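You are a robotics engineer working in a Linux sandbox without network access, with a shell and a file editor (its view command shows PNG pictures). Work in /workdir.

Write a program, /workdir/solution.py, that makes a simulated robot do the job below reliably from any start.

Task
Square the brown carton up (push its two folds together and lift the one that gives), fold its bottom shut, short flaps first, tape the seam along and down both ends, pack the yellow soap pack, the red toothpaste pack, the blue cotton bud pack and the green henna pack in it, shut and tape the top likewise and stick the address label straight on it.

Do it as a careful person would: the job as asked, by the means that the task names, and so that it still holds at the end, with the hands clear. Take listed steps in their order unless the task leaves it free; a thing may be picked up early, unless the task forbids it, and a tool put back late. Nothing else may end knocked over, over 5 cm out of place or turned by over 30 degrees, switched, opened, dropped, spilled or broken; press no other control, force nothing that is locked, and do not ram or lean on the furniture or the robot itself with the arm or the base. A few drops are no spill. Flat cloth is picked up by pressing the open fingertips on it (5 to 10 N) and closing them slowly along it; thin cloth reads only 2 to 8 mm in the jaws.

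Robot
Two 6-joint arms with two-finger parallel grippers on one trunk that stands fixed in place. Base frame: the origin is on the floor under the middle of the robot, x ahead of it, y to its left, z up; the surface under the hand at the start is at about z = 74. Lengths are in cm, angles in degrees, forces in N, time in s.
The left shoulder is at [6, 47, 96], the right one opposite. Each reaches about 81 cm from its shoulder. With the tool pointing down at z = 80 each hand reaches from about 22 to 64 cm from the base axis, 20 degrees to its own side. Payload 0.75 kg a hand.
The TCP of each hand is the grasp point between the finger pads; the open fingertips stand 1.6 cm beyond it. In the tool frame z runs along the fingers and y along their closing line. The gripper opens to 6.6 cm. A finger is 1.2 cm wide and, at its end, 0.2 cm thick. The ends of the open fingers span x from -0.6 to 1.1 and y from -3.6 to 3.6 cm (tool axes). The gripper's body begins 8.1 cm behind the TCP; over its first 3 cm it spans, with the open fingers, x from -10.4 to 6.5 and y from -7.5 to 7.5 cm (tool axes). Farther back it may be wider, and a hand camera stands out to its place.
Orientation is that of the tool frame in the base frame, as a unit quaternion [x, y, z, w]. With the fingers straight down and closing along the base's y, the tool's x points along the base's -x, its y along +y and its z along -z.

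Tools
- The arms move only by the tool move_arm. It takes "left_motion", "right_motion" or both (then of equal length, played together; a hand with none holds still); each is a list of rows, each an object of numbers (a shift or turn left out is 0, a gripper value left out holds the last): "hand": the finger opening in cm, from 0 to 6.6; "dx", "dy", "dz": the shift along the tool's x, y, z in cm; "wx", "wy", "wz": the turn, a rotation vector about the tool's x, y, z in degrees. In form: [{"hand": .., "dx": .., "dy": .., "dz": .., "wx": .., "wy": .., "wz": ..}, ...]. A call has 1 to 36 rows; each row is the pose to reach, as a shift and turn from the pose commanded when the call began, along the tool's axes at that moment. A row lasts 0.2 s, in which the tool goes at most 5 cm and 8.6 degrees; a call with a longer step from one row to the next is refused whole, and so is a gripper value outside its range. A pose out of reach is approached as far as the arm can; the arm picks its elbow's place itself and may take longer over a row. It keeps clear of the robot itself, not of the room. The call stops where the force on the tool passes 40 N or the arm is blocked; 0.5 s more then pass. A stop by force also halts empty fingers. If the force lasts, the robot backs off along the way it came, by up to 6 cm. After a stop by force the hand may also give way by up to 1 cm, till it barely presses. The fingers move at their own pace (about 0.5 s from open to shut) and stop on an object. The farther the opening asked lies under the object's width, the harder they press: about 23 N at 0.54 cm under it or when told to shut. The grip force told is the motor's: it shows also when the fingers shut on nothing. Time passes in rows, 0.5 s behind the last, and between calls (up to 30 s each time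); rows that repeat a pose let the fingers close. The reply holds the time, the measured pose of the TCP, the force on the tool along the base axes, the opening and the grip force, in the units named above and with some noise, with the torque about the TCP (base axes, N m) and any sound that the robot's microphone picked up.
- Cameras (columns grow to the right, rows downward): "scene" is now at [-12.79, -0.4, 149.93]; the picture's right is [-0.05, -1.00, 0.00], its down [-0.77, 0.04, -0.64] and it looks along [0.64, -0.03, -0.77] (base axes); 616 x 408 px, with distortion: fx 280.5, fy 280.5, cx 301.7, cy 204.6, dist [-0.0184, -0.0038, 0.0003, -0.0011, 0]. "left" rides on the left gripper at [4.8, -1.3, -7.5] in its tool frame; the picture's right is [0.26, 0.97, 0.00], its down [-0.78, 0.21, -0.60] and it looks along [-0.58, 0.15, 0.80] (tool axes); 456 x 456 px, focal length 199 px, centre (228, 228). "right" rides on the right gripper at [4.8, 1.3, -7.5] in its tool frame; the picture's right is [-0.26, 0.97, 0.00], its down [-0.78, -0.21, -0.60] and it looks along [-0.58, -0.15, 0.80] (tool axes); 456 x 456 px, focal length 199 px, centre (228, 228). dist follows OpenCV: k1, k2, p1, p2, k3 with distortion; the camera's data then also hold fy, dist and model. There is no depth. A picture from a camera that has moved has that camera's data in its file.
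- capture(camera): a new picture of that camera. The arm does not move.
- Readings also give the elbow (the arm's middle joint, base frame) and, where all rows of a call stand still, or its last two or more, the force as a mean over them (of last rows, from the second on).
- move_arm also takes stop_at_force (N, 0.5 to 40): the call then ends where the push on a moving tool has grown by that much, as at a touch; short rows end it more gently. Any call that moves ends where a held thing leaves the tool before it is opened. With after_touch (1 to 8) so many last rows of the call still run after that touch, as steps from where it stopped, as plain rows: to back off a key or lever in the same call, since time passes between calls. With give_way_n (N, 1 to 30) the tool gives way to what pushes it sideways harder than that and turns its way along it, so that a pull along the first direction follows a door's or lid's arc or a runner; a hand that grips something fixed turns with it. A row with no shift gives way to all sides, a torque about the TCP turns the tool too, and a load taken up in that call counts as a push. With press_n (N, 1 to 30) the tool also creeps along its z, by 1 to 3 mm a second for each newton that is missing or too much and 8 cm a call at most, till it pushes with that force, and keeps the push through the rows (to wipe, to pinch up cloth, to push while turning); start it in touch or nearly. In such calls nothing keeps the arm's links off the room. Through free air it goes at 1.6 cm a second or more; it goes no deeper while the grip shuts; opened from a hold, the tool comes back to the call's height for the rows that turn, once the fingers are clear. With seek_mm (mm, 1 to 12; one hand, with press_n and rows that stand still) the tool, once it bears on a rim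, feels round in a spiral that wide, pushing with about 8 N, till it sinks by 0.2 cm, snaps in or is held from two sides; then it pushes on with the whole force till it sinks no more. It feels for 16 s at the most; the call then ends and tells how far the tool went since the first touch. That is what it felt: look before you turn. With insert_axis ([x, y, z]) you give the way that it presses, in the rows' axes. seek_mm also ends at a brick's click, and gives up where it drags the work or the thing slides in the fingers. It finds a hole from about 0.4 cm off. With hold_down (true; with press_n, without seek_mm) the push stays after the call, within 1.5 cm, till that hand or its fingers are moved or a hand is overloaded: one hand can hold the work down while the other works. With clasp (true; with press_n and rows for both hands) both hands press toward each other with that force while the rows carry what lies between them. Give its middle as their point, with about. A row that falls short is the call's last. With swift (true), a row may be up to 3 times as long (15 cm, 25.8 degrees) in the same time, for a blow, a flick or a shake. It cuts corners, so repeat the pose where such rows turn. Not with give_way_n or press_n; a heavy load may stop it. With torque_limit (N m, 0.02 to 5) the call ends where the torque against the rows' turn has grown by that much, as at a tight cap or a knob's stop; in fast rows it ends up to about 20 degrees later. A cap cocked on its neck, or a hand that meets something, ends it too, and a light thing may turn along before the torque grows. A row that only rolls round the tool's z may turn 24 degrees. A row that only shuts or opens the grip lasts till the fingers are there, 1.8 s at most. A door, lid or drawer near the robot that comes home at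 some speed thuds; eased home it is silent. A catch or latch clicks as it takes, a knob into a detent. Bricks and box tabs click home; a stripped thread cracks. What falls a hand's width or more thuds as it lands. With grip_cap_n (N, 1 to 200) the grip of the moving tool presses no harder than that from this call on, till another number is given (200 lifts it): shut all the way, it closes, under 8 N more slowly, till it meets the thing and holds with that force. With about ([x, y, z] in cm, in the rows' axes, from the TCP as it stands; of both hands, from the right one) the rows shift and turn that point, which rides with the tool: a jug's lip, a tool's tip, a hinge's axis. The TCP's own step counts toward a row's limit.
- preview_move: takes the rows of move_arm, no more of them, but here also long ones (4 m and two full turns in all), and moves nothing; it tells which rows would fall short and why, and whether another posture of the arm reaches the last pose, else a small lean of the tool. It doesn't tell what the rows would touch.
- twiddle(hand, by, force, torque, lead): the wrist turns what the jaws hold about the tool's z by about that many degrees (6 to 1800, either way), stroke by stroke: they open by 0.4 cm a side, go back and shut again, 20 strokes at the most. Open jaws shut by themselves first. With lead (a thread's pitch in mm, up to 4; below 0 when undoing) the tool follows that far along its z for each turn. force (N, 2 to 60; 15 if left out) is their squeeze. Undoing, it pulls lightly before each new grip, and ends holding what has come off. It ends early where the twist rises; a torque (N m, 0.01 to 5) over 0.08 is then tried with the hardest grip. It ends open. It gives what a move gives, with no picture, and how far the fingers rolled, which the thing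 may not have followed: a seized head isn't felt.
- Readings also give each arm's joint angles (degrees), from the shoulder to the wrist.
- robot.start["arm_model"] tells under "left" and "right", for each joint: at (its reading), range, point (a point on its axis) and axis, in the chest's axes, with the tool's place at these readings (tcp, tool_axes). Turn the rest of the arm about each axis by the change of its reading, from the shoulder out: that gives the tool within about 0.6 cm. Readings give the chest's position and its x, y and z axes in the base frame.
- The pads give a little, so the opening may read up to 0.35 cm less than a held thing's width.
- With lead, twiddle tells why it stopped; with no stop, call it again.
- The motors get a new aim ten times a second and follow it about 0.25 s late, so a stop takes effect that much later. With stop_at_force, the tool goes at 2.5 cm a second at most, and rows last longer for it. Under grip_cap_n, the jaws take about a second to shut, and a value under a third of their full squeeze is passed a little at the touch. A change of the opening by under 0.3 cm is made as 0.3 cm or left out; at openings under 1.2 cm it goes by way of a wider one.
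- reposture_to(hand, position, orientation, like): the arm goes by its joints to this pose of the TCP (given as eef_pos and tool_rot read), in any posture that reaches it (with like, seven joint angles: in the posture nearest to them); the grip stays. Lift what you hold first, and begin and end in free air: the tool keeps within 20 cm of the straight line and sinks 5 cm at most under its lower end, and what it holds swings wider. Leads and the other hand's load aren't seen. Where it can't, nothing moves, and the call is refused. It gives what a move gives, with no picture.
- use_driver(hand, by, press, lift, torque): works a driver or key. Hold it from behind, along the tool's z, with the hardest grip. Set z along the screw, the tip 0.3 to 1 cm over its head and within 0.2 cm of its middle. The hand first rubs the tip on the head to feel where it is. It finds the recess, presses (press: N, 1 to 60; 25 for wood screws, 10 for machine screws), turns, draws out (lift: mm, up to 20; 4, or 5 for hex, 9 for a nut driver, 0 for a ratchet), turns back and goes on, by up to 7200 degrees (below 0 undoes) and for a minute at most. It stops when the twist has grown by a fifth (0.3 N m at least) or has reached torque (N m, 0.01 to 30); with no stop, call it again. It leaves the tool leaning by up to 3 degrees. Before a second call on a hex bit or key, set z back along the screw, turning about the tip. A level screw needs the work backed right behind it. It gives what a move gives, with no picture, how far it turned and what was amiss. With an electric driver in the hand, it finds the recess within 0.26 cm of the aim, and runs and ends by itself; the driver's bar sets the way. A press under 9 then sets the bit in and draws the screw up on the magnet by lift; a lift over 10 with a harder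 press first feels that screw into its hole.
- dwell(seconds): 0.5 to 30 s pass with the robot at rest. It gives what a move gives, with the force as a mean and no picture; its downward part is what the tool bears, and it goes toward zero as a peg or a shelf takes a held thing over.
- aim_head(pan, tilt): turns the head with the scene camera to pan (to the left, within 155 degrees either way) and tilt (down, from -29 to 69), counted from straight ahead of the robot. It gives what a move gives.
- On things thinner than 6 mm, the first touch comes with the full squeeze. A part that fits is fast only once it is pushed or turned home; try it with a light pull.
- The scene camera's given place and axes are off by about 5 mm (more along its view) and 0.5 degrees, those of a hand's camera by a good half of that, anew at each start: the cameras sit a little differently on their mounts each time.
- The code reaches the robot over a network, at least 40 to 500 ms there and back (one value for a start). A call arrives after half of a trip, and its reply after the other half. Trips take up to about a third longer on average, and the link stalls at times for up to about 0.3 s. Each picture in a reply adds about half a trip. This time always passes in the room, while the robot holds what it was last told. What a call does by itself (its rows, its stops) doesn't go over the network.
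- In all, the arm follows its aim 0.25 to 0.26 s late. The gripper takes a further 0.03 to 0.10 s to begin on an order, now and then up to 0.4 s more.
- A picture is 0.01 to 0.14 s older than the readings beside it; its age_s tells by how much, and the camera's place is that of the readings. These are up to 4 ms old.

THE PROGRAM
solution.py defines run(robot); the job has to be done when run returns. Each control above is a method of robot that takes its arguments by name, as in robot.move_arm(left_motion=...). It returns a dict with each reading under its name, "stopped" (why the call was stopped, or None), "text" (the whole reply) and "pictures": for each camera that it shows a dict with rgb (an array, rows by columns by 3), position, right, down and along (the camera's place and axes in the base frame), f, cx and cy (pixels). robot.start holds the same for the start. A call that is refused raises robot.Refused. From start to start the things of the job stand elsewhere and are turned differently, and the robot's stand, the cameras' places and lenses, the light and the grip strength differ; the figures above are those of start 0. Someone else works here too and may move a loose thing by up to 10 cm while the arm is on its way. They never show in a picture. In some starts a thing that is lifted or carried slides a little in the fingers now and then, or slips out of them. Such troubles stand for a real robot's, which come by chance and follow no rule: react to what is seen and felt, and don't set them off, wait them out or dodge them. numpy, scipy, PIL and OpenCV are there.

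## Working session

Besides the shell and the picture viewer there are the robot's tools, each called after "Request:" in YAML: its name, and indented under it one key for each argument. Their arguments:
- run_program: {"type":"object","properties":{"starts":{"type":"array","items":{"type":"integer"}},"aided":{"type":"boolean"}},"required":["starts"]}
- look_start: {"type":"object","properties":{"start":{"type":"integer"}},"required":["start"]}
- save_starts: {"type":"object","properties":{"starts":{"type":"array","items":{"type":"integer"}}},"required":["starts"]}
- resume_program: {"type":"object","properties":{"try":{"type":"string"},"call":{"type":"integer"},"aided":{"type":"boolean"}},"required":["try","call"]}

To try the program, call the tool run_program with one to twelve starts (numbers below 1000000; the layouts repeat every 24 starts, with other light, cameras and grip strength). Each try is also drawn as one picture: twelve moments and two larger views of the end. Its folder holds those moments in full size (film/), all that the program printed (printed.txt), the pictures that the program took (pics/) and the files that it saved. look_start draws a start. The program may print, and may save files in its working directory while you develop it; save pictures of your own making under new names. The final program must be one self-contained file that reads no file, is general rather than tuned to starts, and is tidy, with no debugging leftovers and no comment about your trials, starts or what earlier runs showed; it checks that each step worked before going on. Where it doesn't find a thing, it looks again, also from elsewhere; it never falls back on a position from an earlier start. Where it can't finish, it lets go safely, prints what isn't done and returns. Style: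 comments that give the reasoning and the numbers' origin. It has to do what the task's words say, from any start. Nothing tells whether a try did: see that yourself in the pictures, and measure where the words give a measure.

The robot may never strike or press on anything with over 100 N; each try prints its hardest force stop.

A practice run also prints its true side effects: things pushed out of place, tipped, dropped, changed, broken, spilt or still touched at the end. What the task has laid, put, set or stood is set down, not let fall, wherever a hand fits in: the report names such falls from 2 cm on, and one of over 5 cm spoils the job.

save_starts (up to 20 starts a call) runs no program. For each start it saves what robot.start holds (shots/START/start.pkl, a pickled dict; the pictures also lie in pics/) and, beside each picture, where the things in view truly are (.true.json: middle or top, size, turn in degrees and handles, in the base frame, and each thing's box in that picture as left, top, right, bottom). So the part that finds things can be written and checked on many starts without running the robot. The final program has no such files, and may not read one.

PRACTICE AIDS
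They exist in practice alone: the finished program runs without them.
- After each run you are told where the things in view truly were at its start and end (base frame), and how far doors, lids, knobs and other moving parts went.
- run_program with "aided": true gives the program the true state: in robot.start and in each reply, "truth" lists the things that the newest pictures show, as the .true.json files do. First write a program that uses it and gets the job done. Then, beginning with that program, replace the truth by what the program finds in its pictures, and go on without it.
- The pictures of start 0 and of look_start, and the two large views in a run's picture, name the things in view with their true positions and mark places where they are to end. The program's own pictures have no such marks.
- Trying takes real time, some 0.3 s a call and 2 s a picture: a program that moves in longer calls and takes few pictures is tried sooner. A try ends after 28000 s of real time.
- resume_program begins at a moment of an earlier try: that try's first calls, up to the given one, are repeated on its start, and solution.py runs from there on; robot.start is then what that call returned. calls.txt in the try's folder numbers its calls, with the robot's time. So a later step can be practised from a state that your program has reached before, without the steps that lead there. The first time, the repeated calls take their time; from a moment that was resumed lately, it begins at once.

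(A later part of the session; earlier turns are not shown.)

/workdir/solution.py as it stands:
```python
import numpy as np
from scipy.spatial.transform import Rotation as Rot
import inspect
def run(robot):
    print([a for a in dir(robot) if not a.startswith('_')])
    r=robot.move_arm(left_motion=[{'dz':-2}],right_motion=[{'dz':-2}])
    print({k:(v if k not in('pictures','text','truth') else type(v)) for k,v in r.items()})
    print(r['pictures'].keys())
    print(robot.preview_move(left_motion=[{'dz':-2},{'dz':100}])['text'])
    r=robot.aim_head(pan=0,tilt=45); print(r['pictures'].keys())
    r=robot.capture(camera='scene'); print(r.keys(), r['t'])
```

View /workdir/v/b.png

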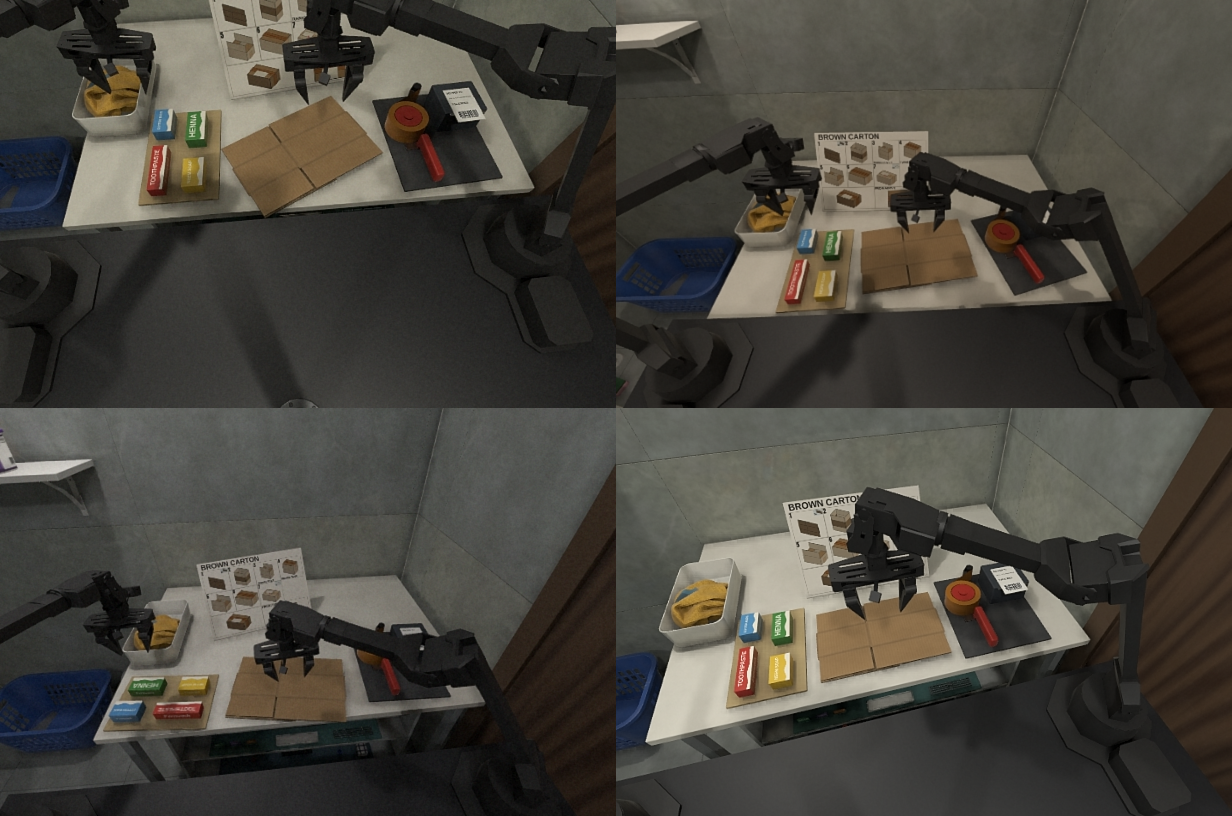

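```bash
cd /workdir; mkdir -p src; cat > src/core.py <<'E'
import math
import numpy as np
import cv2
from scipy.spatial.transform import Rotation as Rot
from scipy.optimize import least_squares

UP = np.array([0.0, 0.0, 1.0])
SHOULDER = {"left": np.array([6.0, 47.0, 96.0]), "right": np.array([6.0, -47.0, 96.0])}
SIDE = {"left": 1.0, "right": -1.0}


def vec(*a):
    return np.array(a, float)


def unit(v):
    v = np.asarray(v, float)
    return v / np.linalg.norm(v)


def turn(axis, deg):
    return Rot.from_rotvec(unit(axis) * math.radians(deg)).as_matrix()


def heading(deg):
    return vec(math.cos(math.radians(deg)), math.sin(math.radians(deg)), 0)


def frame_zy(z, y):
    """Tool axes with the fingers along z and their closing line as near y as can be."""
    z = unit(z)
    y = unit(np.asarray(y, float) - z * np.dot(y, z))
    return np.column_stack([np.cross(y, z), y, z])


def aim(azimuth, dip, roll=0.0):
    """Tool axes: fingers toward the azimuth, dip degrees under the level, closing level at roll 0
    (the hand's camera is then under the fingers)."""
    h = heading(azimuth)
    z = h * math.cos(math.radians(dip)) - UP * math.sin(math.radians(dip))
    return frame_zy(z, np.cross(UP, h)) @ turn([0, 0, 1], roll)


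def angle_between(Ra, Rb):
    return math.degrees(Rot.from_matrix(Ra.T @ Rb).magnitude())


# Link lengths and joint ranges as in robot.start["arm_model"]; the wrist's three axes meet.
UPPER, FORE, HAND, CRANK = 30.58, 30.0, 20.0, 11.23
JOINT_LO = vec(-175, -104, 2, -175, -105, -175)
JOINT_HI = vec(175, 70, 178, 175, 126, 175)


def arm_postures(side, p, R):
    """Joint angles (wrist plain, wrist flipped) that give the pose, and the reach to spare in cm."""
    w = p - HAND * R[:, 2] - SHOULDER[side]
    az = math.degrees(math.atan2(w[1], w[0]))
    d = np.linalg.norm(w)
    spare = UPPER + FORE - d
    d = min(d, UPPER + FORE - 1e-6)
    bend = math.degrees(math.acos(np.clip((d * d - UPPER ** 2 - FORE ** 2) / (2 * UPPER * FORE), -1, 1)))
    lead = math.degrees(math.atan2(FORE * math.sin(math.radians(bend)), UPPER + FORE * math.cos(math.radians(bend))))
    q2 = math.degrees(math.atan2(math.hypot(w[0], w[1]), w[2])) - lead - CRANK
    q3 = bend + CRANK
    M = aim(az, q2 + q3 - 90).T @ R
    a, b, c = Rot.from_matrix(M).as_euler("ZYZ", degrees=True)
    wrap = lambda x: (x + 180) % 360 - 180
    s = -SIDE[side]
    return [vec(s * az, q2, q3, s * wrap(a + k), sign * b, s * wrap(c + k)) for k, sign in ((0, 1), (180, -1))], spare


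class Arms:
    """Turns paths in the base frame into move_arm rows, and keeps track of the commanded poses."""

    def __init__(self, robot):
        self.robot = robot
        self.last = robot.start
        self.cmd = {s: self.pose(s) for s in SIDE}
        self.grip = {s: self.last[s + "_opening"] for s in SIDE}

    def pose(self, side):
        return vec(*self.last[side + "_eef_pos"]), Rot.from_quat(self.last[side + "_tool_rot"]).as_matrix()

    def joints(self, side):
        return np.delete(vec(*self.last[side + "_joint angles"]), 2)

    def force(self, side):
        return vec(*self.last[side + "_force"])

    def opening(self, side):
        return self.last[side + "_opening"]

    def play(self, paths, **options):
        """paths: {side: [(p, R, opening), ...]}, one entry a row. Returns why it stopped, or None."""
        n = max(len(v) for v in paths.values())
        for first in range(0, n, 36):
            motions, ends = {}, {}
            for side, path in paths.items():
                path = (path + [path[-1]] * n)[first:min(n, first + 36)]
                p0, R0 = self.cmd[side]
                rows = []
                for p, R, g in path:
                    d = R0.T @ (p - p0)
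                    w = Rot.from_matrix(R0.T @ R).as_rotvec(degrees=True)
                    row = dict(zip(("dx", "dy", "dz", "wx", "wy", "wz"), map(float, (*d, *w))))
                    if g is not None:
                        row["hand"] = self.grip[side] = float(g)
                    rows.append(row)
                motions[side + "_motion"] = rows
                ends[side] = path[-1][:2]
            self.last = self.robot.move_arm(**motions, **options)
            if self.last["stopped"]:
                for side in paths:
                    self.cmd[side] = self.pose(side)
                return self.last["stopped"]
            self.cmd.update(ends)
        return None

    def go(self, step=3.0, swing=7.5, hold=0, options={}, **goals):
        """Straight moves through the waypoints (p, R[, opening]) of each hand, in step with each other."""
        goals = {s: (g if isinstance(g, list) else [g]) for s, g in goals.items()}
        paths = {s: [] for s in goals}
        at = {s: self.cmd[s] for s in goals}
        for k in range(max(len(g) for g in goals.values())):
            leg = {s: g[min(k, len(g) - 1)] for s, g in goals.items()}
            leg = {s: (at[s][0] if w[0] is None else vec(*w[0]), at[s][1] if w[1] is None else w[1],
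                       w[2] if len(w) > 2 else None) for s, w in leg.items()}
            n = max(max(np.linalg.norm(w[0] - at[s][0]) / step, angle_between(at[s][1], w[1]) / swing)
                    for s, w in leg.items())
            n = max(1, math.ceil(n))
            for s, (p, R, g) in leg.items():
                p0, R0 = at[s]
                w = Rot.from_matrix(R0.T @ R).as_rotvec()
                paths[s] += [(p0 + (p - p0) * i / n, R0 @ Rot.from_rotvec(w * i / n).as_matrix(), g)
                             for i in range(1, n + 1)]
                at[s] = (p, R)
        for s in paths:
            paths[s] += [paths[s][-1]] * hold
        return self.play(paths, **options)

    def picture(self, camera):
        return self.robot.capture(camera=camera)["pictures"][camera]
E
cat > src/dbg.py <<'E'

np.set_printoptions(precision=1, suppress=True, linewidth=200)
def show(A, tag='', sides=('left','right')):
    o=f"{tag} t={A.last.get('t')} stop={A.last.get('stopped')}"
    for s in sides:
        p,R=A.pose(s)
        o+=f" | {s[0]} p={p} e={p-A.cmd[s][0]} a={angle_between(R,A.cmd[s][1]):.1f} F={A.force(s)} o={A.opening(s)}"
    print(o)
def truth(A,name):
    for t in A.last.get('truth',[]):
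        if t['name']==name: return t
def angles(r):
    return ' '.join(f"{''.join(w[0] for w in t['name'].split()[2:])}={t['now']:.0f}" for t in sorted(r.get('truth',[]),key=lambda t:t['name']) if 'now' in t)
E
cat > b.sh <<'E'
#!/bin/bash
# usage: b.sh exp.py  -> builds solution.py from core + dbg + exp
cd /workdir; cat src/core.py src/dbg.py "$@" > solution.py; python3 -m py_compile solution.py
E
chmod +x b.sh
python3 - <<'E'
exec(open('/workdir/src/core.py').read())
import pickle
np.set_printoptions(precision=2, suppress=True)
for i in (0,5):
  s=pickle.load(open(f'/workdir/shots/{i}/start.pkl','rb'))
  for side in SIDE:
    print(arm_postures(side,vec(*s[side+'_eef_pos']),Rot.from_quat(s[side+'_tool_rot']).as_matrix()), s[side+'_joint angles'])
E
mkdir -p exp; cat > exp/e1.py <<'E'
def run(robot):
    A=Arms(robot)
    robot.aim_head(pan=0,tilt=48)
    A.go(left=((35,35,105),aim(-20,80)),right=((35,-30,100),aim(0,80)))
    show(A); A.picture('scene'); A.picture('right')
    A.go(left=((48,8,98),aim(0,45,0)),right=((36,-34,90),aim(0,90)))
    show(A); A.picture('left');A.picture('right')
    A.go(left=((52,4,92),aim(0,40,0)),right=((48,-34,90),aim(0,90)))
    show(A); A.picture('left');A.picture('right')
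    A.go(left=((35,35,105),aim(-20,80)),right=((42,-42,92),aim(60,90)))
    show(A); A.picture('right')
    A.go(right=((42,-36,90),aim(90,90)))
    show(A); A.picture('right')
    A.go(right=((44,-22,88),aim(90,110)))
    show(A); A.picture('right'); A.picture('scene')
E
./b.sh exp/e1.py
```

```text
([array([36.66,  8.31, 81.71, -0.05, 90.87, 36.55]), array([  36.66,    8.31,   81.71,  179.95,  -90.87, -143.45])], np.float64(11.100854012040955)) [36.6, 8.3, 0.0, 81.8, 0.0, 90.9, 36.5]
([array([ 62.21,  28.78,  45.51,  -0.03, 106.73,  61.86]), array([  62.21,   28.78,   45.51,  179.97, -106.73, -118.14])], np.float64(2.6908318226225774)) [62.2, 28.7, 0.0, 45.7, 0.1, 106.6, 61.8]
([array([32.71,  6.39, 86.56, -0.02, 87.87, 32.59]), array([  32.71,    6.39,   86.56,  179.98,  -87.87, -147.41])], np.float64(12.625232699177495)) [32.7, 6.5, 0.0, 86.5, 0.0, 87.9, 32.5]
([array([55.81, 34.16, 59.26,  0.02, 87.57, 55.47]), array([  55.81,   34.16,   59.26, -179.98,  -87.57, -124.53])], np.float64(5.242931802177921)) [55.8, 34.2, 0.0, 59.2, 0.0, 87.6, 55.5]
```

Request:
run_program:
  starts: [0]
  aided: true

```text
start 0: the program ran to its end; ended at 24 s after 17 calls; force stops 0; side effects: none; picture: runs/004_start0/film.png
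truly, at the start (base frame, cm): brown carton middle [39.5, 2.9, 74.2], turned -87.0 degrees; yellow soap pack middle [30.3, 21.8, 76.4], turned 0.0 degrees; brown carton inside top [35.3, 2.7, 81.8], turned -87.0 degrees; red toothpaste pack middle [32.6, 30.8, 76.4], turned 0.0 degrees; blue cotton bud pack middle [47.8, 30.8, 76.6], turned 0.0 degrees; green henna pack middle [45.3, 21.8, 76.5], turned 0.0 degrees; address label middle [41.5, -48.3, 82.3], turned -94.0 degrees; beige parts board middle [38.8, 25.8, 74.4], turned -90.0 degrees; brown carton back bottom flap middle [31.6, -12.5, 75.1], turned to 0.0 degrees (shut 90.0, open 0.0); brown carton left wall middle [39.4, 6.4, 74.8], turned to 2.0 degrees (shut 90.0, open 0.0); brown carton front bottom flap middle [30.9, 2.5, 74.2], turned to 0.0 degrees (shut 90.0, open 0.0); brown carton left bottom flap middle [31.1, 6.0, 74.8], turned to 0.0 degrees (shut 90.0, open 0.0); brown carton left top flap middle [47.6, 6.8, 74.8], turned to 0.0 degrees (shut 90.0, open 0.0); brown carton back wall middle [40.2, -12.0, 75.1], turned to 178.0 degrees (shut 90.0, open 0.0); brown carton front top flap middle [48.2, 3.3, 74.2], turned to 0.0 degrees (shut 90.0, open 0.0); brown carton back top flap middle [48.9, -11.6, 75.1], turned to 0.0 degrees (shut 90.0, open 0.0)
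truly, at the end (base frame, cm): yellow soap pack middle [30.3, 21.8, 76.4], turned 0.0 degrees; brown carton inside top [35.3, 2.7, 81.8], turned -87.0 degrees; red toothpaste pack middle [32.6, 30.8, 76.4], turned 0.0 degrees; blue cotton bud pack middle [47.8, 30.8, 76.6], turned 0.0 degrees; green henna pack middle [45.3, 21.8, 76.5], turned 0.0 degrees; address label middle [41.5, -48.3, 82.3], turned -94.0 degrees; red tape gun middle [38.9, -34.2, 77.7], turned -4.0 degrees; brown carton back wall middle [40.2, -12.0, 75.1], turned to 178.0 degrees (shut 90.0, open 0.0); brown carton back top flap middle [48.9, -11.6, 75.1], turned to 0.0 degrees (shut 90.0, open 0.0); brown carton back bottom flap middle [31.6, -12.5, 75.1], turned to 0.0 degrees (shut 90.0, open 0.0); black parts board middle [38.5, -41.1, 74.4], turned -94.0 degrees; label feeder middle [44.1, -48.5, 78.5], turned -94.0 degrees; brown carton front top flap middle [48.2, 3.3, 74.2], turned to 0.0 degrees (shut 90.0, open 0.0); brown carton front bottom flap middle [30.9, 2.5, 74.2], turned to 0.0 degrees (shut 90.0, open 0.0); brown carton left wall middle [39.4, 6.4, 74.8], turned to 2.0 degrees (shut 90.0, open 0.0); brown carton left top flap middle [47.6, 6.8, 74.8], turned to 0.0 degrees (shut 90.0, open 0.0)
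truly, parts that move: brown carton back bottom flap turns from 90 (shut) to 0 (open) degrees: 0 at the start, 0 to 0 on the way, 0 at the end; brown carton left wall turns from 90 (shut) to 0 (open) degrees: 2 at the start, 2 to 2 on the way, 2 at the end; brown carton front bottom flap turns from 90 (shut) to 0 (open) degrees: 0 at the start, 0 to 0 on the way, 0 at the end; brown carton left bottom flap turns from 90 (shut) to 0 (open) degrees: 0 at the start, 0 to 0 on the way, 0 at the end; brown carton left top flap turns from 90 (shut) to 0 (open) degrees: 0 at the start, 0 to 0 on the way, 0 at the end; brown carton back wall turns from 90 (shut) to 0 (open) degrees: 178 at the start, 178 to 178 on the way, 178 at the end; brown carton front top flap turns from 90 (shut) to 0 (open) degrees: 0 at the start, 0 to 0 on the way, 0 at the end; brown carton back top flap turns from 90 (shut) to 0 (open) degrees: 0 at the start, 0 to 0 on the way, 0 at the end
 t=4.3 stop=None | l p=[ 35.1  35.  104.9] e=[ 0.1 -0.  -0.1] a=0.6 F=[ 8.9 -4.   4.5] o=6.6 | r p=[ 35.  -29.8  99.7] e=[-0.   0.2 -0.3] a=0.7 F=[9.1 6.6 2. ] o=6.6
 t=8.8 stop=None | l p=[47.8  8.1 97.9] e=[-0.2  0.1 -0.1] a=0.6 F=[-7.3 12.3 -1.6] o=6.6 | r p=[ 35.9 -33.7  90.3] e=[-0.1  0.3  0.3] a=0.9 F=[1.3 1.8 5.1] o=6.6
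 t=11.9 stop=None | l p=[51.8  4.1 91.9] e=[-0.2  0.1 -0.1] a=0.5 F=[-10.1  12.9   1.4] o=6.6 | r p=[ 47.6 -33.9  90. ] e=[-0.4  0.1 -0. ] a=0.6 F=[-12.1  -3.3  -1.4] o=6.6
 t=16.8 stop=None | l p=[ 35.2  34.9 104.8] e=[ 0.2 -0.1 -0.2] a=0.4 F=[ 8.8 -4.6  2.5] o=6.6 | r p=[ 42.  -41.8  91.4] e=[ 0.   0.2 -0.6] a=1.6 F=[12.4  2.5 -1.2] o=6.6
 t=19.4 stop=None | l p=[ 35.1  34.9 104.8] e=[ 0.1 -0.1 -0.2] a=0.2 F=[ 8.1 -4.9  1.9] o=6.6 | r p=[ 41.6 -36.   90. ] e=[-0.4 -0.   0. ] a=0.9 F=[-9.8 -3.2 -0.5] o=6.6
 t=22.2 stop=None | l p=[ 35.   35.  104.8] e=[ 0.  -0.  -0.2] a=0.2 F=[ 7.  -3.4  0.6] o=6.6 | r p=[ 43.5 -21.9  88.3] e=[-0.5  0.1  0.3] a=1.1 F=[-11.7  -9.2   0.1] o=6.6
```

```bash
cd /workdir; cat > m.py <<'E'
#!/usr/bin/env python3
"""m.py out cols scale file[:x0,y0,x1,y1][@rot] ... : montage"""
import sys
from PIL import Image, ImageDraw
out,cols,scale=sys.argv[1],int(sys.argv[2]),float(sys.argv[3])
ims=[]
for a in sys.argv[4:]:
    rot=0;g=1
    if '^' in a: a,g=a.split('^'); g=float(g)
    if '@' in a: a,rot=a.split('@'); rot=int(rot)
    box=None
    if ':' in a: a,b=a.split(':'); box=tuple(map(int,b.split(',')))
    m=Image.open(a).convert('RGB')
    if box: m=m.crop(box)
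    if rot: m=m.rotate(rot,expand=True)
    if g!=1: m=m.point(lambda v:int(255*(v/255)**(1/g)))
    m=m.resize((int(m.width*scale),int(m.height*scale)),Image.LANCZOS)
    ImageDraw.Draw(m).text((2,2),a.split('/')[-1][:-4],fill=(255,255,0))
    ims.append(m)
w=max(m.width for m in ims);h=max(m.height for m in ims)
W=Image.new('RGB',(w*cols,h*((len(ims)+cols-1)//cols)))
for i,m in enumerate(ims): W.paste(m,(i%cols*w,i//cols*h))
W.save('/workdir/v/'+out+'.png'); print(W.size)
E
chmod +x m.py; ls runs/004_start0/pics/*.png; cd runs/004_start0/pics; /workdir/m.py a 2 1.6 006_left.png@180 009_left.png@180; /workdir/m.py b 3 1.2 004_right.png^1.5 007_right.png^1.5 010_right.png^1.5 012_right.png^1.5 014_right.png^1.5 016_right.png^1.5
```

```text
runs/004_start0/pics/000_left.png
runs/004_start0/pics/000_right.png
runs/004_start0/pics/000_scene.png
runs/004_start0/pics/003_scene.png
runs/004_start0/pics/004_right.png
runs/004_start0/pics/006_left.png
runs/004_start0/pics/007_right.png
runs/004_start0/pics/010_left.png
runs/004_start0/pics/011_right.png
runs/004_start0/pics/014_right.png
runs/004_start0/pics/016_right.png
runs/004_start0/pics/019_right.png
runs/004_start0/pics/020_scene.pngTraceback (most recent call last):
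  File "/workdir/m.py", line 13, in <module>
    m=Image.open(a).convert('RGB')
      ~~~~~~~~~~^^^
    fp = builtins.open(filename, "rb")
FileNotFoundError: [Errno 2] No such file or directory: '009_left.png'
Traceback (most recent call last):
  File "/workdir/m.py", line 13, in <module>
    m=Image.open(a).convert('RGB')
      ~~~~~~~~~~^^^
FileNotFoundError: [Errno 2] No such file or directory: '010_right.png'
```

View /workdir/v/a.png

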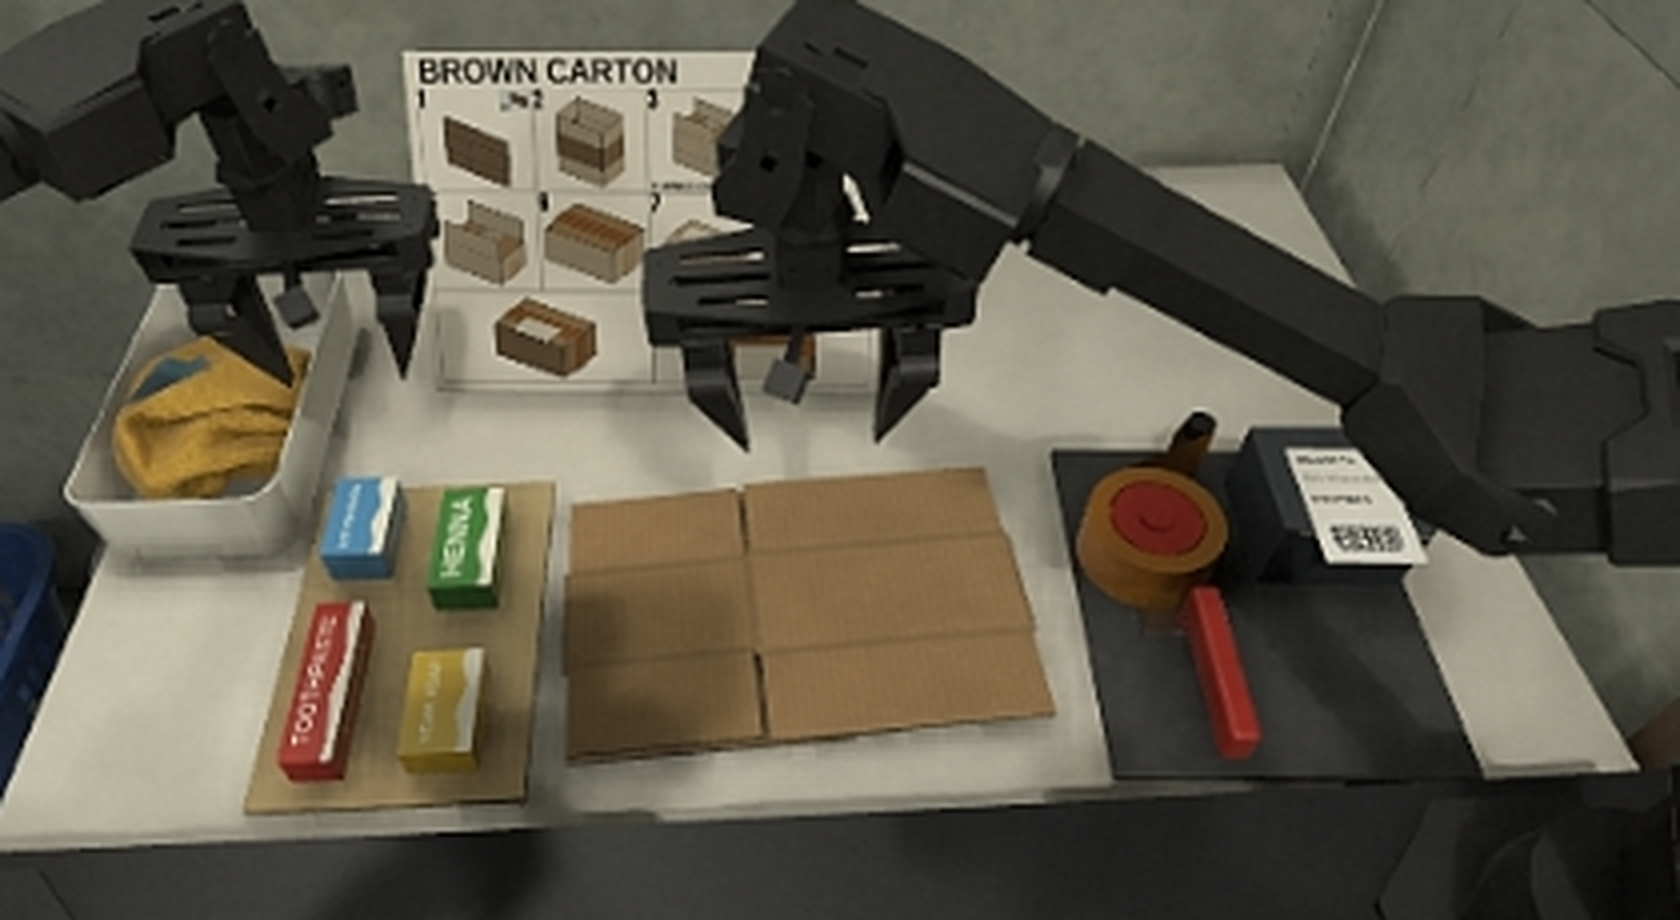

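View /workdir/v/b.png

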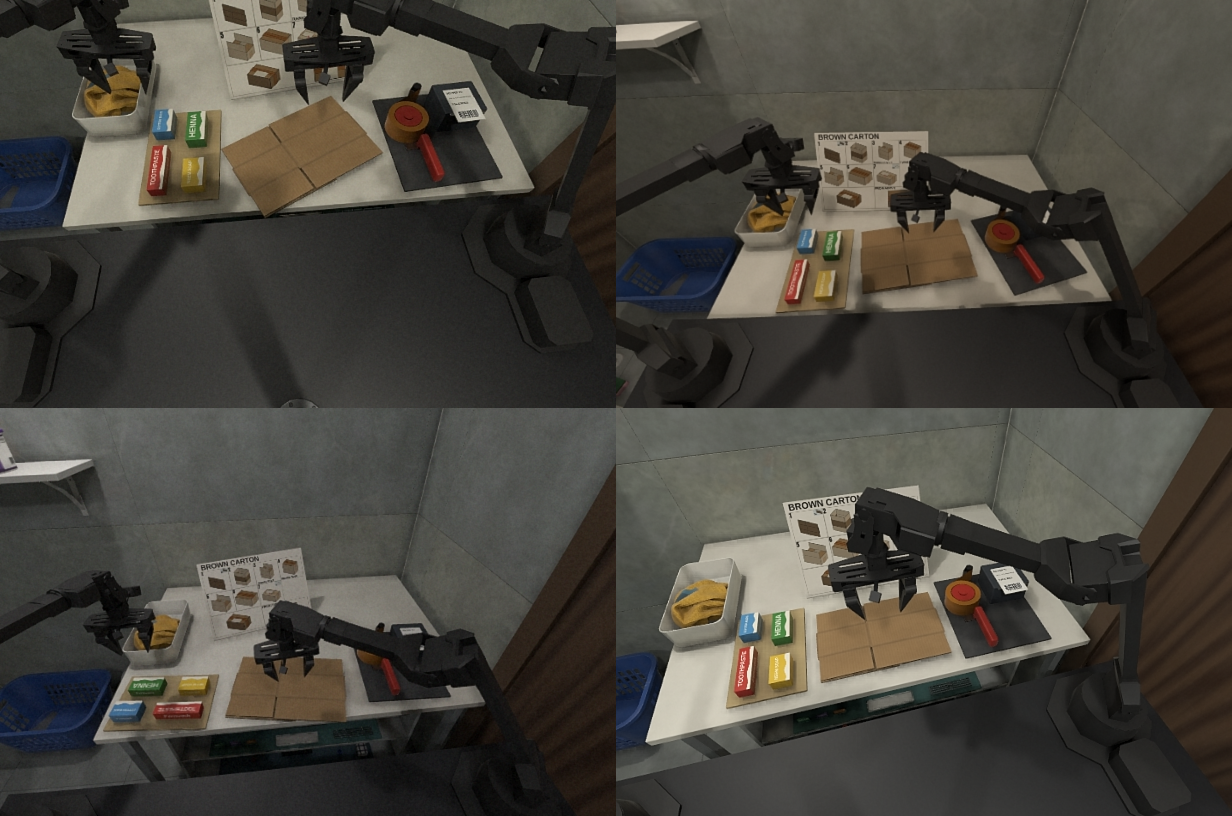

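```bash
cd /workdir; sed -i 's/^ims=\[\]/ims=[]\nimport os\nif os.path.exists("\/workdir\/v\/"+out+".png"): os.remove("\/workdir\/v\/"+out+".png")/' m.py; cd runs/004_start0/pics; /workdir/m.py a 2 1.6 006_left.png@180 010_left.png@180; /workdir/m.py b 3 1.1 004_right.png^1.5 007_right.png^1.5 011_right.png^1.5 014_right.png^1.5 016_right.png^1.5 019_right.png^1.5
```

```text
(1458, 729)
(1503, 1002)
```

View /workdir/v/a.png

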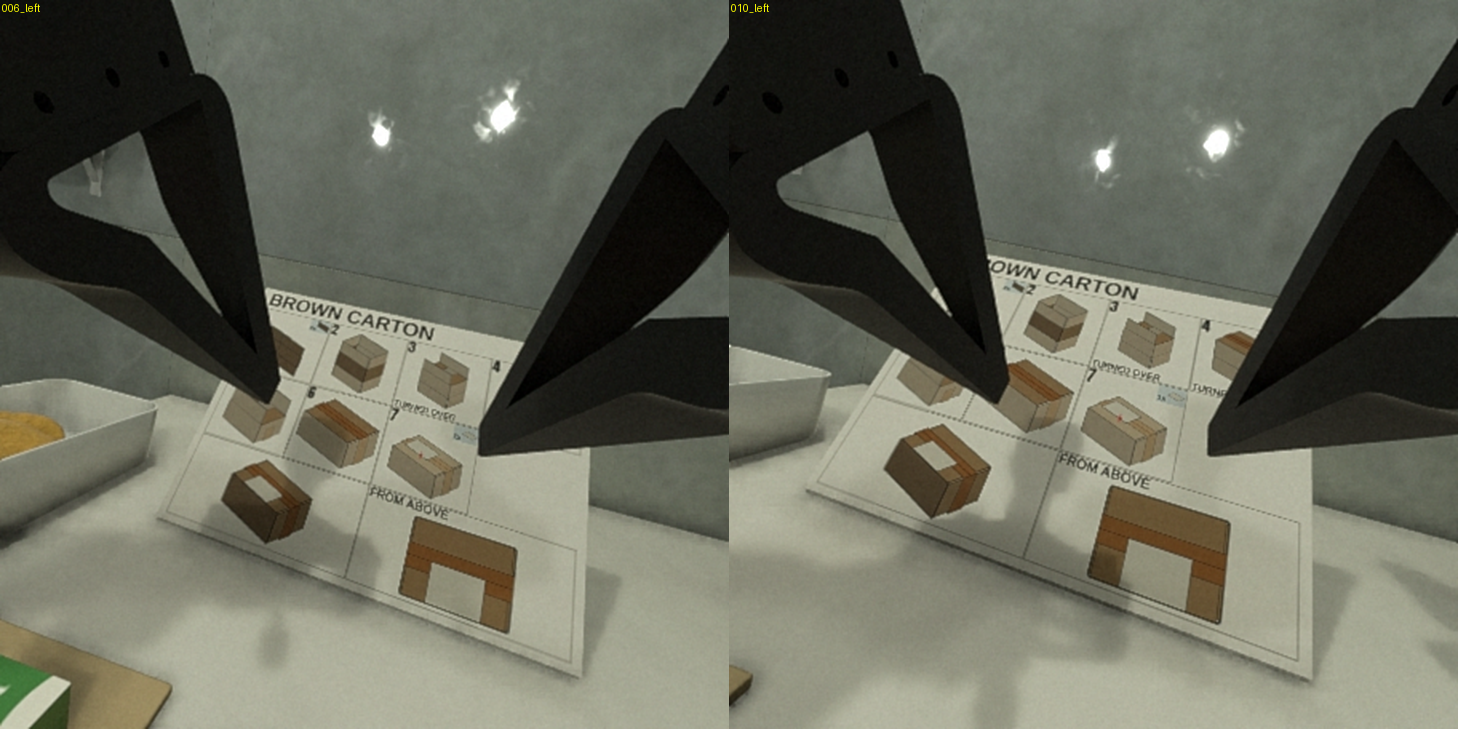

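View /workdir/v/b.png

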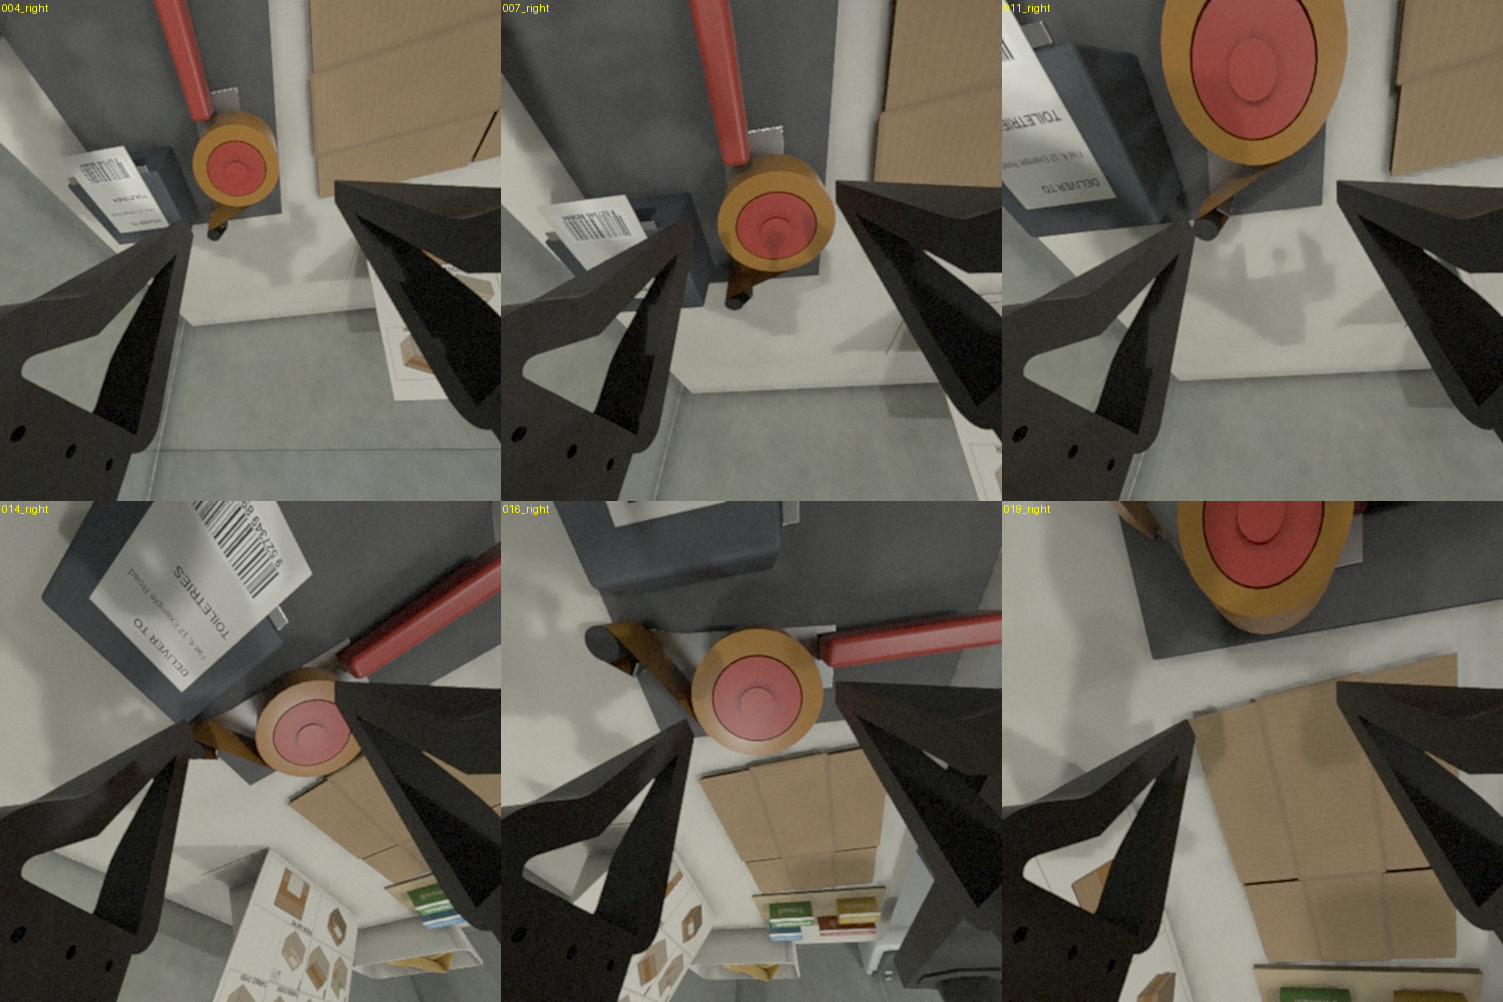

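```bash
cd /workdir; cat > exp/e1.py <<'E'
def look(A,s,cam_at,target,roll=0):
    """put the hand camera at cam_at, looking at target"""
    al=vec(-0.58,0.15*SIDE[s],0.80); off=vec(4.8,-1.3*SIDE[s],-7.5)
def run(robot):
    A=Arms(robot)
    robot.aim_head(pan=0,tilt=48)
    A.go(left=((35,35,105),aim(-20,80)),right=((45,-30,100),aim(0,90)))
    A.go(right=((54,-36,83.5),aim(0,90)))
    show(A,sides=['right']); A.picture('right')
    A.go(right=((57,-36,83),aim(0,105)))
    show(A,sides=['right']); A.picture('right')
    A.go(right=[((54,-33,90),aim(-60,90)),((54,-31,80),aim(-90,90))])
    show(A,sides=['right']); A.picture('right')
    A.go(right=((55,-31,78),aim(-90,75)))
    show(A,sides=['right']); A.picture('right')
    A.go(right=[((54,-33,92),aim(-60,90)),((30,-45,92),aim(0,90)),((29,-47,80),aim(0,65))])
    show(A,sides=['right']); A.picture('right')
    A.go(right=[((31,-47,80),aim(0,55))])
    show(A,sides=['right']); A.picture('right')
    A.go(left=[((48,8,98),aim(0,55,0)),((60,3,88),aim(0,62,0))])
    show(A); A.picture('left')
    A.go(left=[((60,-4,94),aim(0,62,0))])
    show(A); A.picture('left')
E
./b.sh exp/e1.py
```

```text
(no output)
```

Request:
run_program:
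  starts: [0]

```text
start 0: the program ran to its end; ended at 31 s after 18 calls; force stops 0; side effects: none; picture: runs/005_start0/film.png
truly, at the start (base frame, cm): brown carton middle [39.5, 2.9, 74.2], turned -87.0 degrees; yellow soap pack middle [30.3, 21.8, 76.4], turned 0.0 degrees; brown carton inside top [35.3, 2.7, 81.8], turned -87.0 degrees; red toothpaste pack middle [32.6, 30.8, 76.4], turned 0.0 degrees; blue cotton bud pack middle [47.8, 30.8, 76.6], turned 0.0 degrees; green henna pack middle [45.3, 21.8, 76.5], turned 0.0 degrees; address label middle [41.5, -48.3, 82.3], turned -94.0 degrees; beige parts board middle [38.8, 25.8, 74.4], turned -90.0 degrees; brown carton back bottom flap middle [31.6, -12.5, 75.1], turned to 0.0 degrees (shut 90.0, open 0.0); brown carton left wall middle [39.4, 6.4, 74.8], turned to 2.0 degrees (shut 90.0, open 0.0); brown carton front bottom flap middle [30.9, 2.5, 74.2], turned to 0.0 degrees (shut 90.0, open 0.0); brown carton left bottom flap middle [31.1, 6.0, 74.8], turned to 0.0 degrees (shut 90.0, open 0.0); brown carton left top flap middle [47.6, 6.8, 74.8], turned to 0.0 degrees (shut 90.0, open 0.0); brown carton back wall middle [40.2, -12.0, 75.1], turned to 178.0 degrees (shut 90.0, open 0.0); brown carton front top flap middle [48.2, 3.3, 74.2], turned to 0.0 degrees (shut 90.0, open 0.0); brown carton back top flap middle [48.9, -11.6, 75.1], turned to 0.0 degrees (shut 90.0, open 0.0)
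truly, at the end (base frame, cm): yellow soap pack middle [30.3, 21.8, 76.4], turned 0.0 degrees; brown carton inside top [35.3, 2.7, 81.8], turned -87.0 degrees; red toothpaste pack middle [32.6, 30.8, 76.4], turned 0.0 degrees; blue cotton bud pack middle [47.8, 30.8, 76.6], turned 0.0 degrees; green henna pack middle [45.3, 21.8, 76.5], turned 0.0 degrees; address label middle [41.5, -48.3, 82.3], turned -94.0 degrees; black parts board middle [38.5, -41.1, 74.4], turned -94.0 degrees; label feeder middle [44.1, -48.5, 78.5], turned -94.0 degrees; red tape gun middle [38.9, -34.2, 77.7], turned -4.0 degrees; brown carton front top flap middle [48.2, 3.3, 74.2], turned to 0.0 degrees (shut 90.0, open 0.0); brown carton left top flap middle [47.6, 6.8, 74.8], turned to 0.0 degrees (shut 90.0, open 0.0); carton leaflet middle [74.5, 6.5, 87.3], turned -94.0 degrees; brown carton back top flap middle [48.9, -11.6, 75.1], turned to 0.0 degrees (shut 90.0, open 0.0); brown carton left wall middle [39.4, 6.4, 74.8], turned to 2.0 degrees (shut 90.0, open 0.0); brown carton back wall middle [40.2, -12.0, 75.1], turned to 178.0 degrees (shut 90.0, open 0.0); brown carton left bottom flap middle [31.1, 6.0, 74.8], turned to 0.0 degrees (shut 90.0, open 0.0)
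truly, parts that move: brown carton back bottom flap turns from 90 (shut) to 0 (open) degrees: 0 at the start, 0 to 0 on the way, 0 at the end; brown carton left wall turns from 90 (shut) to 0 (open) degrees: 2 at the start, 2 to 2 on the way, 2 at the end; brown carton front bottom flap turns from 90 (shut) to 0 (open) degrees: 0 at the start, 0 to 0 on the way, 0 at the end; brown carton left bottom flap turns from 90 (shut) to 0 (open) degrees: 0 at the start, 0 to 0 on the way, 0 at the end; brown carton left top flap turns from 90 (shut) to 0 (open) degrees: 0 at the start, 0 to 0 on the way, 0 at the end; brown carton back wall turns from 90 (shut) to 0 (open) degrees: 178 at the start, 178 to 178 on the way, 178 at the end; brown carton front top flap turns from 90 (shut) to 0 (open) degrees: 0 at the start, 0 to 0 on the way, 0 at the end; brown carton back top flap turns from 90 (shut) to 0 (open) degrees: 0 at the start, 0 to 0 on the way, 0 at the end
 t=6.8 stop=None | r p=[ 53.4 -35.8  83.3] e=[-0.6  0.2 -0.2] a=1.0 F=[-13.3  -2.4   1.7] o=6.6
 t=9.1 stop=None | r p=[ 56.8 -35.6  82.7] e=[-0.2  0.4 -0.3] a=0.6 F=[-20.9  -4.2   0.9] o=6.6
 t=13.6 stop=None | r p=[ 54.  -30.8  80.4] e=[0.  0.2 0.4] a=0.9 F=[2.4 0.2 4.4] o=6.6
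 t=15.6 stop=None | r p=[ 54.7 -30.6  77.9] e=[-0.3  0.4 -0.1] a=1.6 F=[-14.2  -7.3   2.2] o=6.6
 t=21.2 stop=None | r p=[ 29.4 -46.6  80.2] e=[0.4 0.4 0.2] a=1.4 F=[2.7 1.2 6. ] o=6.6
 t=23.3 stop=None | r p=[ 31.3 -46.7  80.1] e=[0.3 0.3 0.1] a=1.3 F=[3.6 1.1 6.5] o=6.6
 t=28.1 stop=None | l p=[57.1  4.1 91. ] e=[-2.9  1.1  3. ] a=2.3 F=[-3.5  3.7  2. ] o=6.6 | r p=[ 31.2 -46.6  80.1] e=[0.2 0.4 0.1] a=1.3 F=[1.7 0.1 5.9] o=6.6
 t=29.9 stop=None | l p=[57.   4.3 90.3] e=[-3.   8.3 -3.7] a=1.6 F=[-3.5  4.1  2.8] o=6.6 | r p=[ 31.2 -46.6  80. ] e=[0.2 0.4 0. ] a=1.3 F=[ 0.9 -0.1  6.2] o=6.6
```

```bash
cd /workdir; cd runs/005_start0/pics; f=$(ls *_right.png | tail -n +2 | sed 's/$/^1.7/'); /workdir/m.py a 3 1.1 $f; /workdir/m.py b 2 1 $(ls *_left.png | tail -1)@180 ../film/07*; ls ../film
```

```text
(1503, 1002)
(1280, 456)
00_0s.png
01_0s.png
02_7s.png
03_7s.png
04_14s.png
05_14s.png
06_21s.png
07_21s.png
08_28s.png
09_28s.png
10_31s.png
11_31s.png
```

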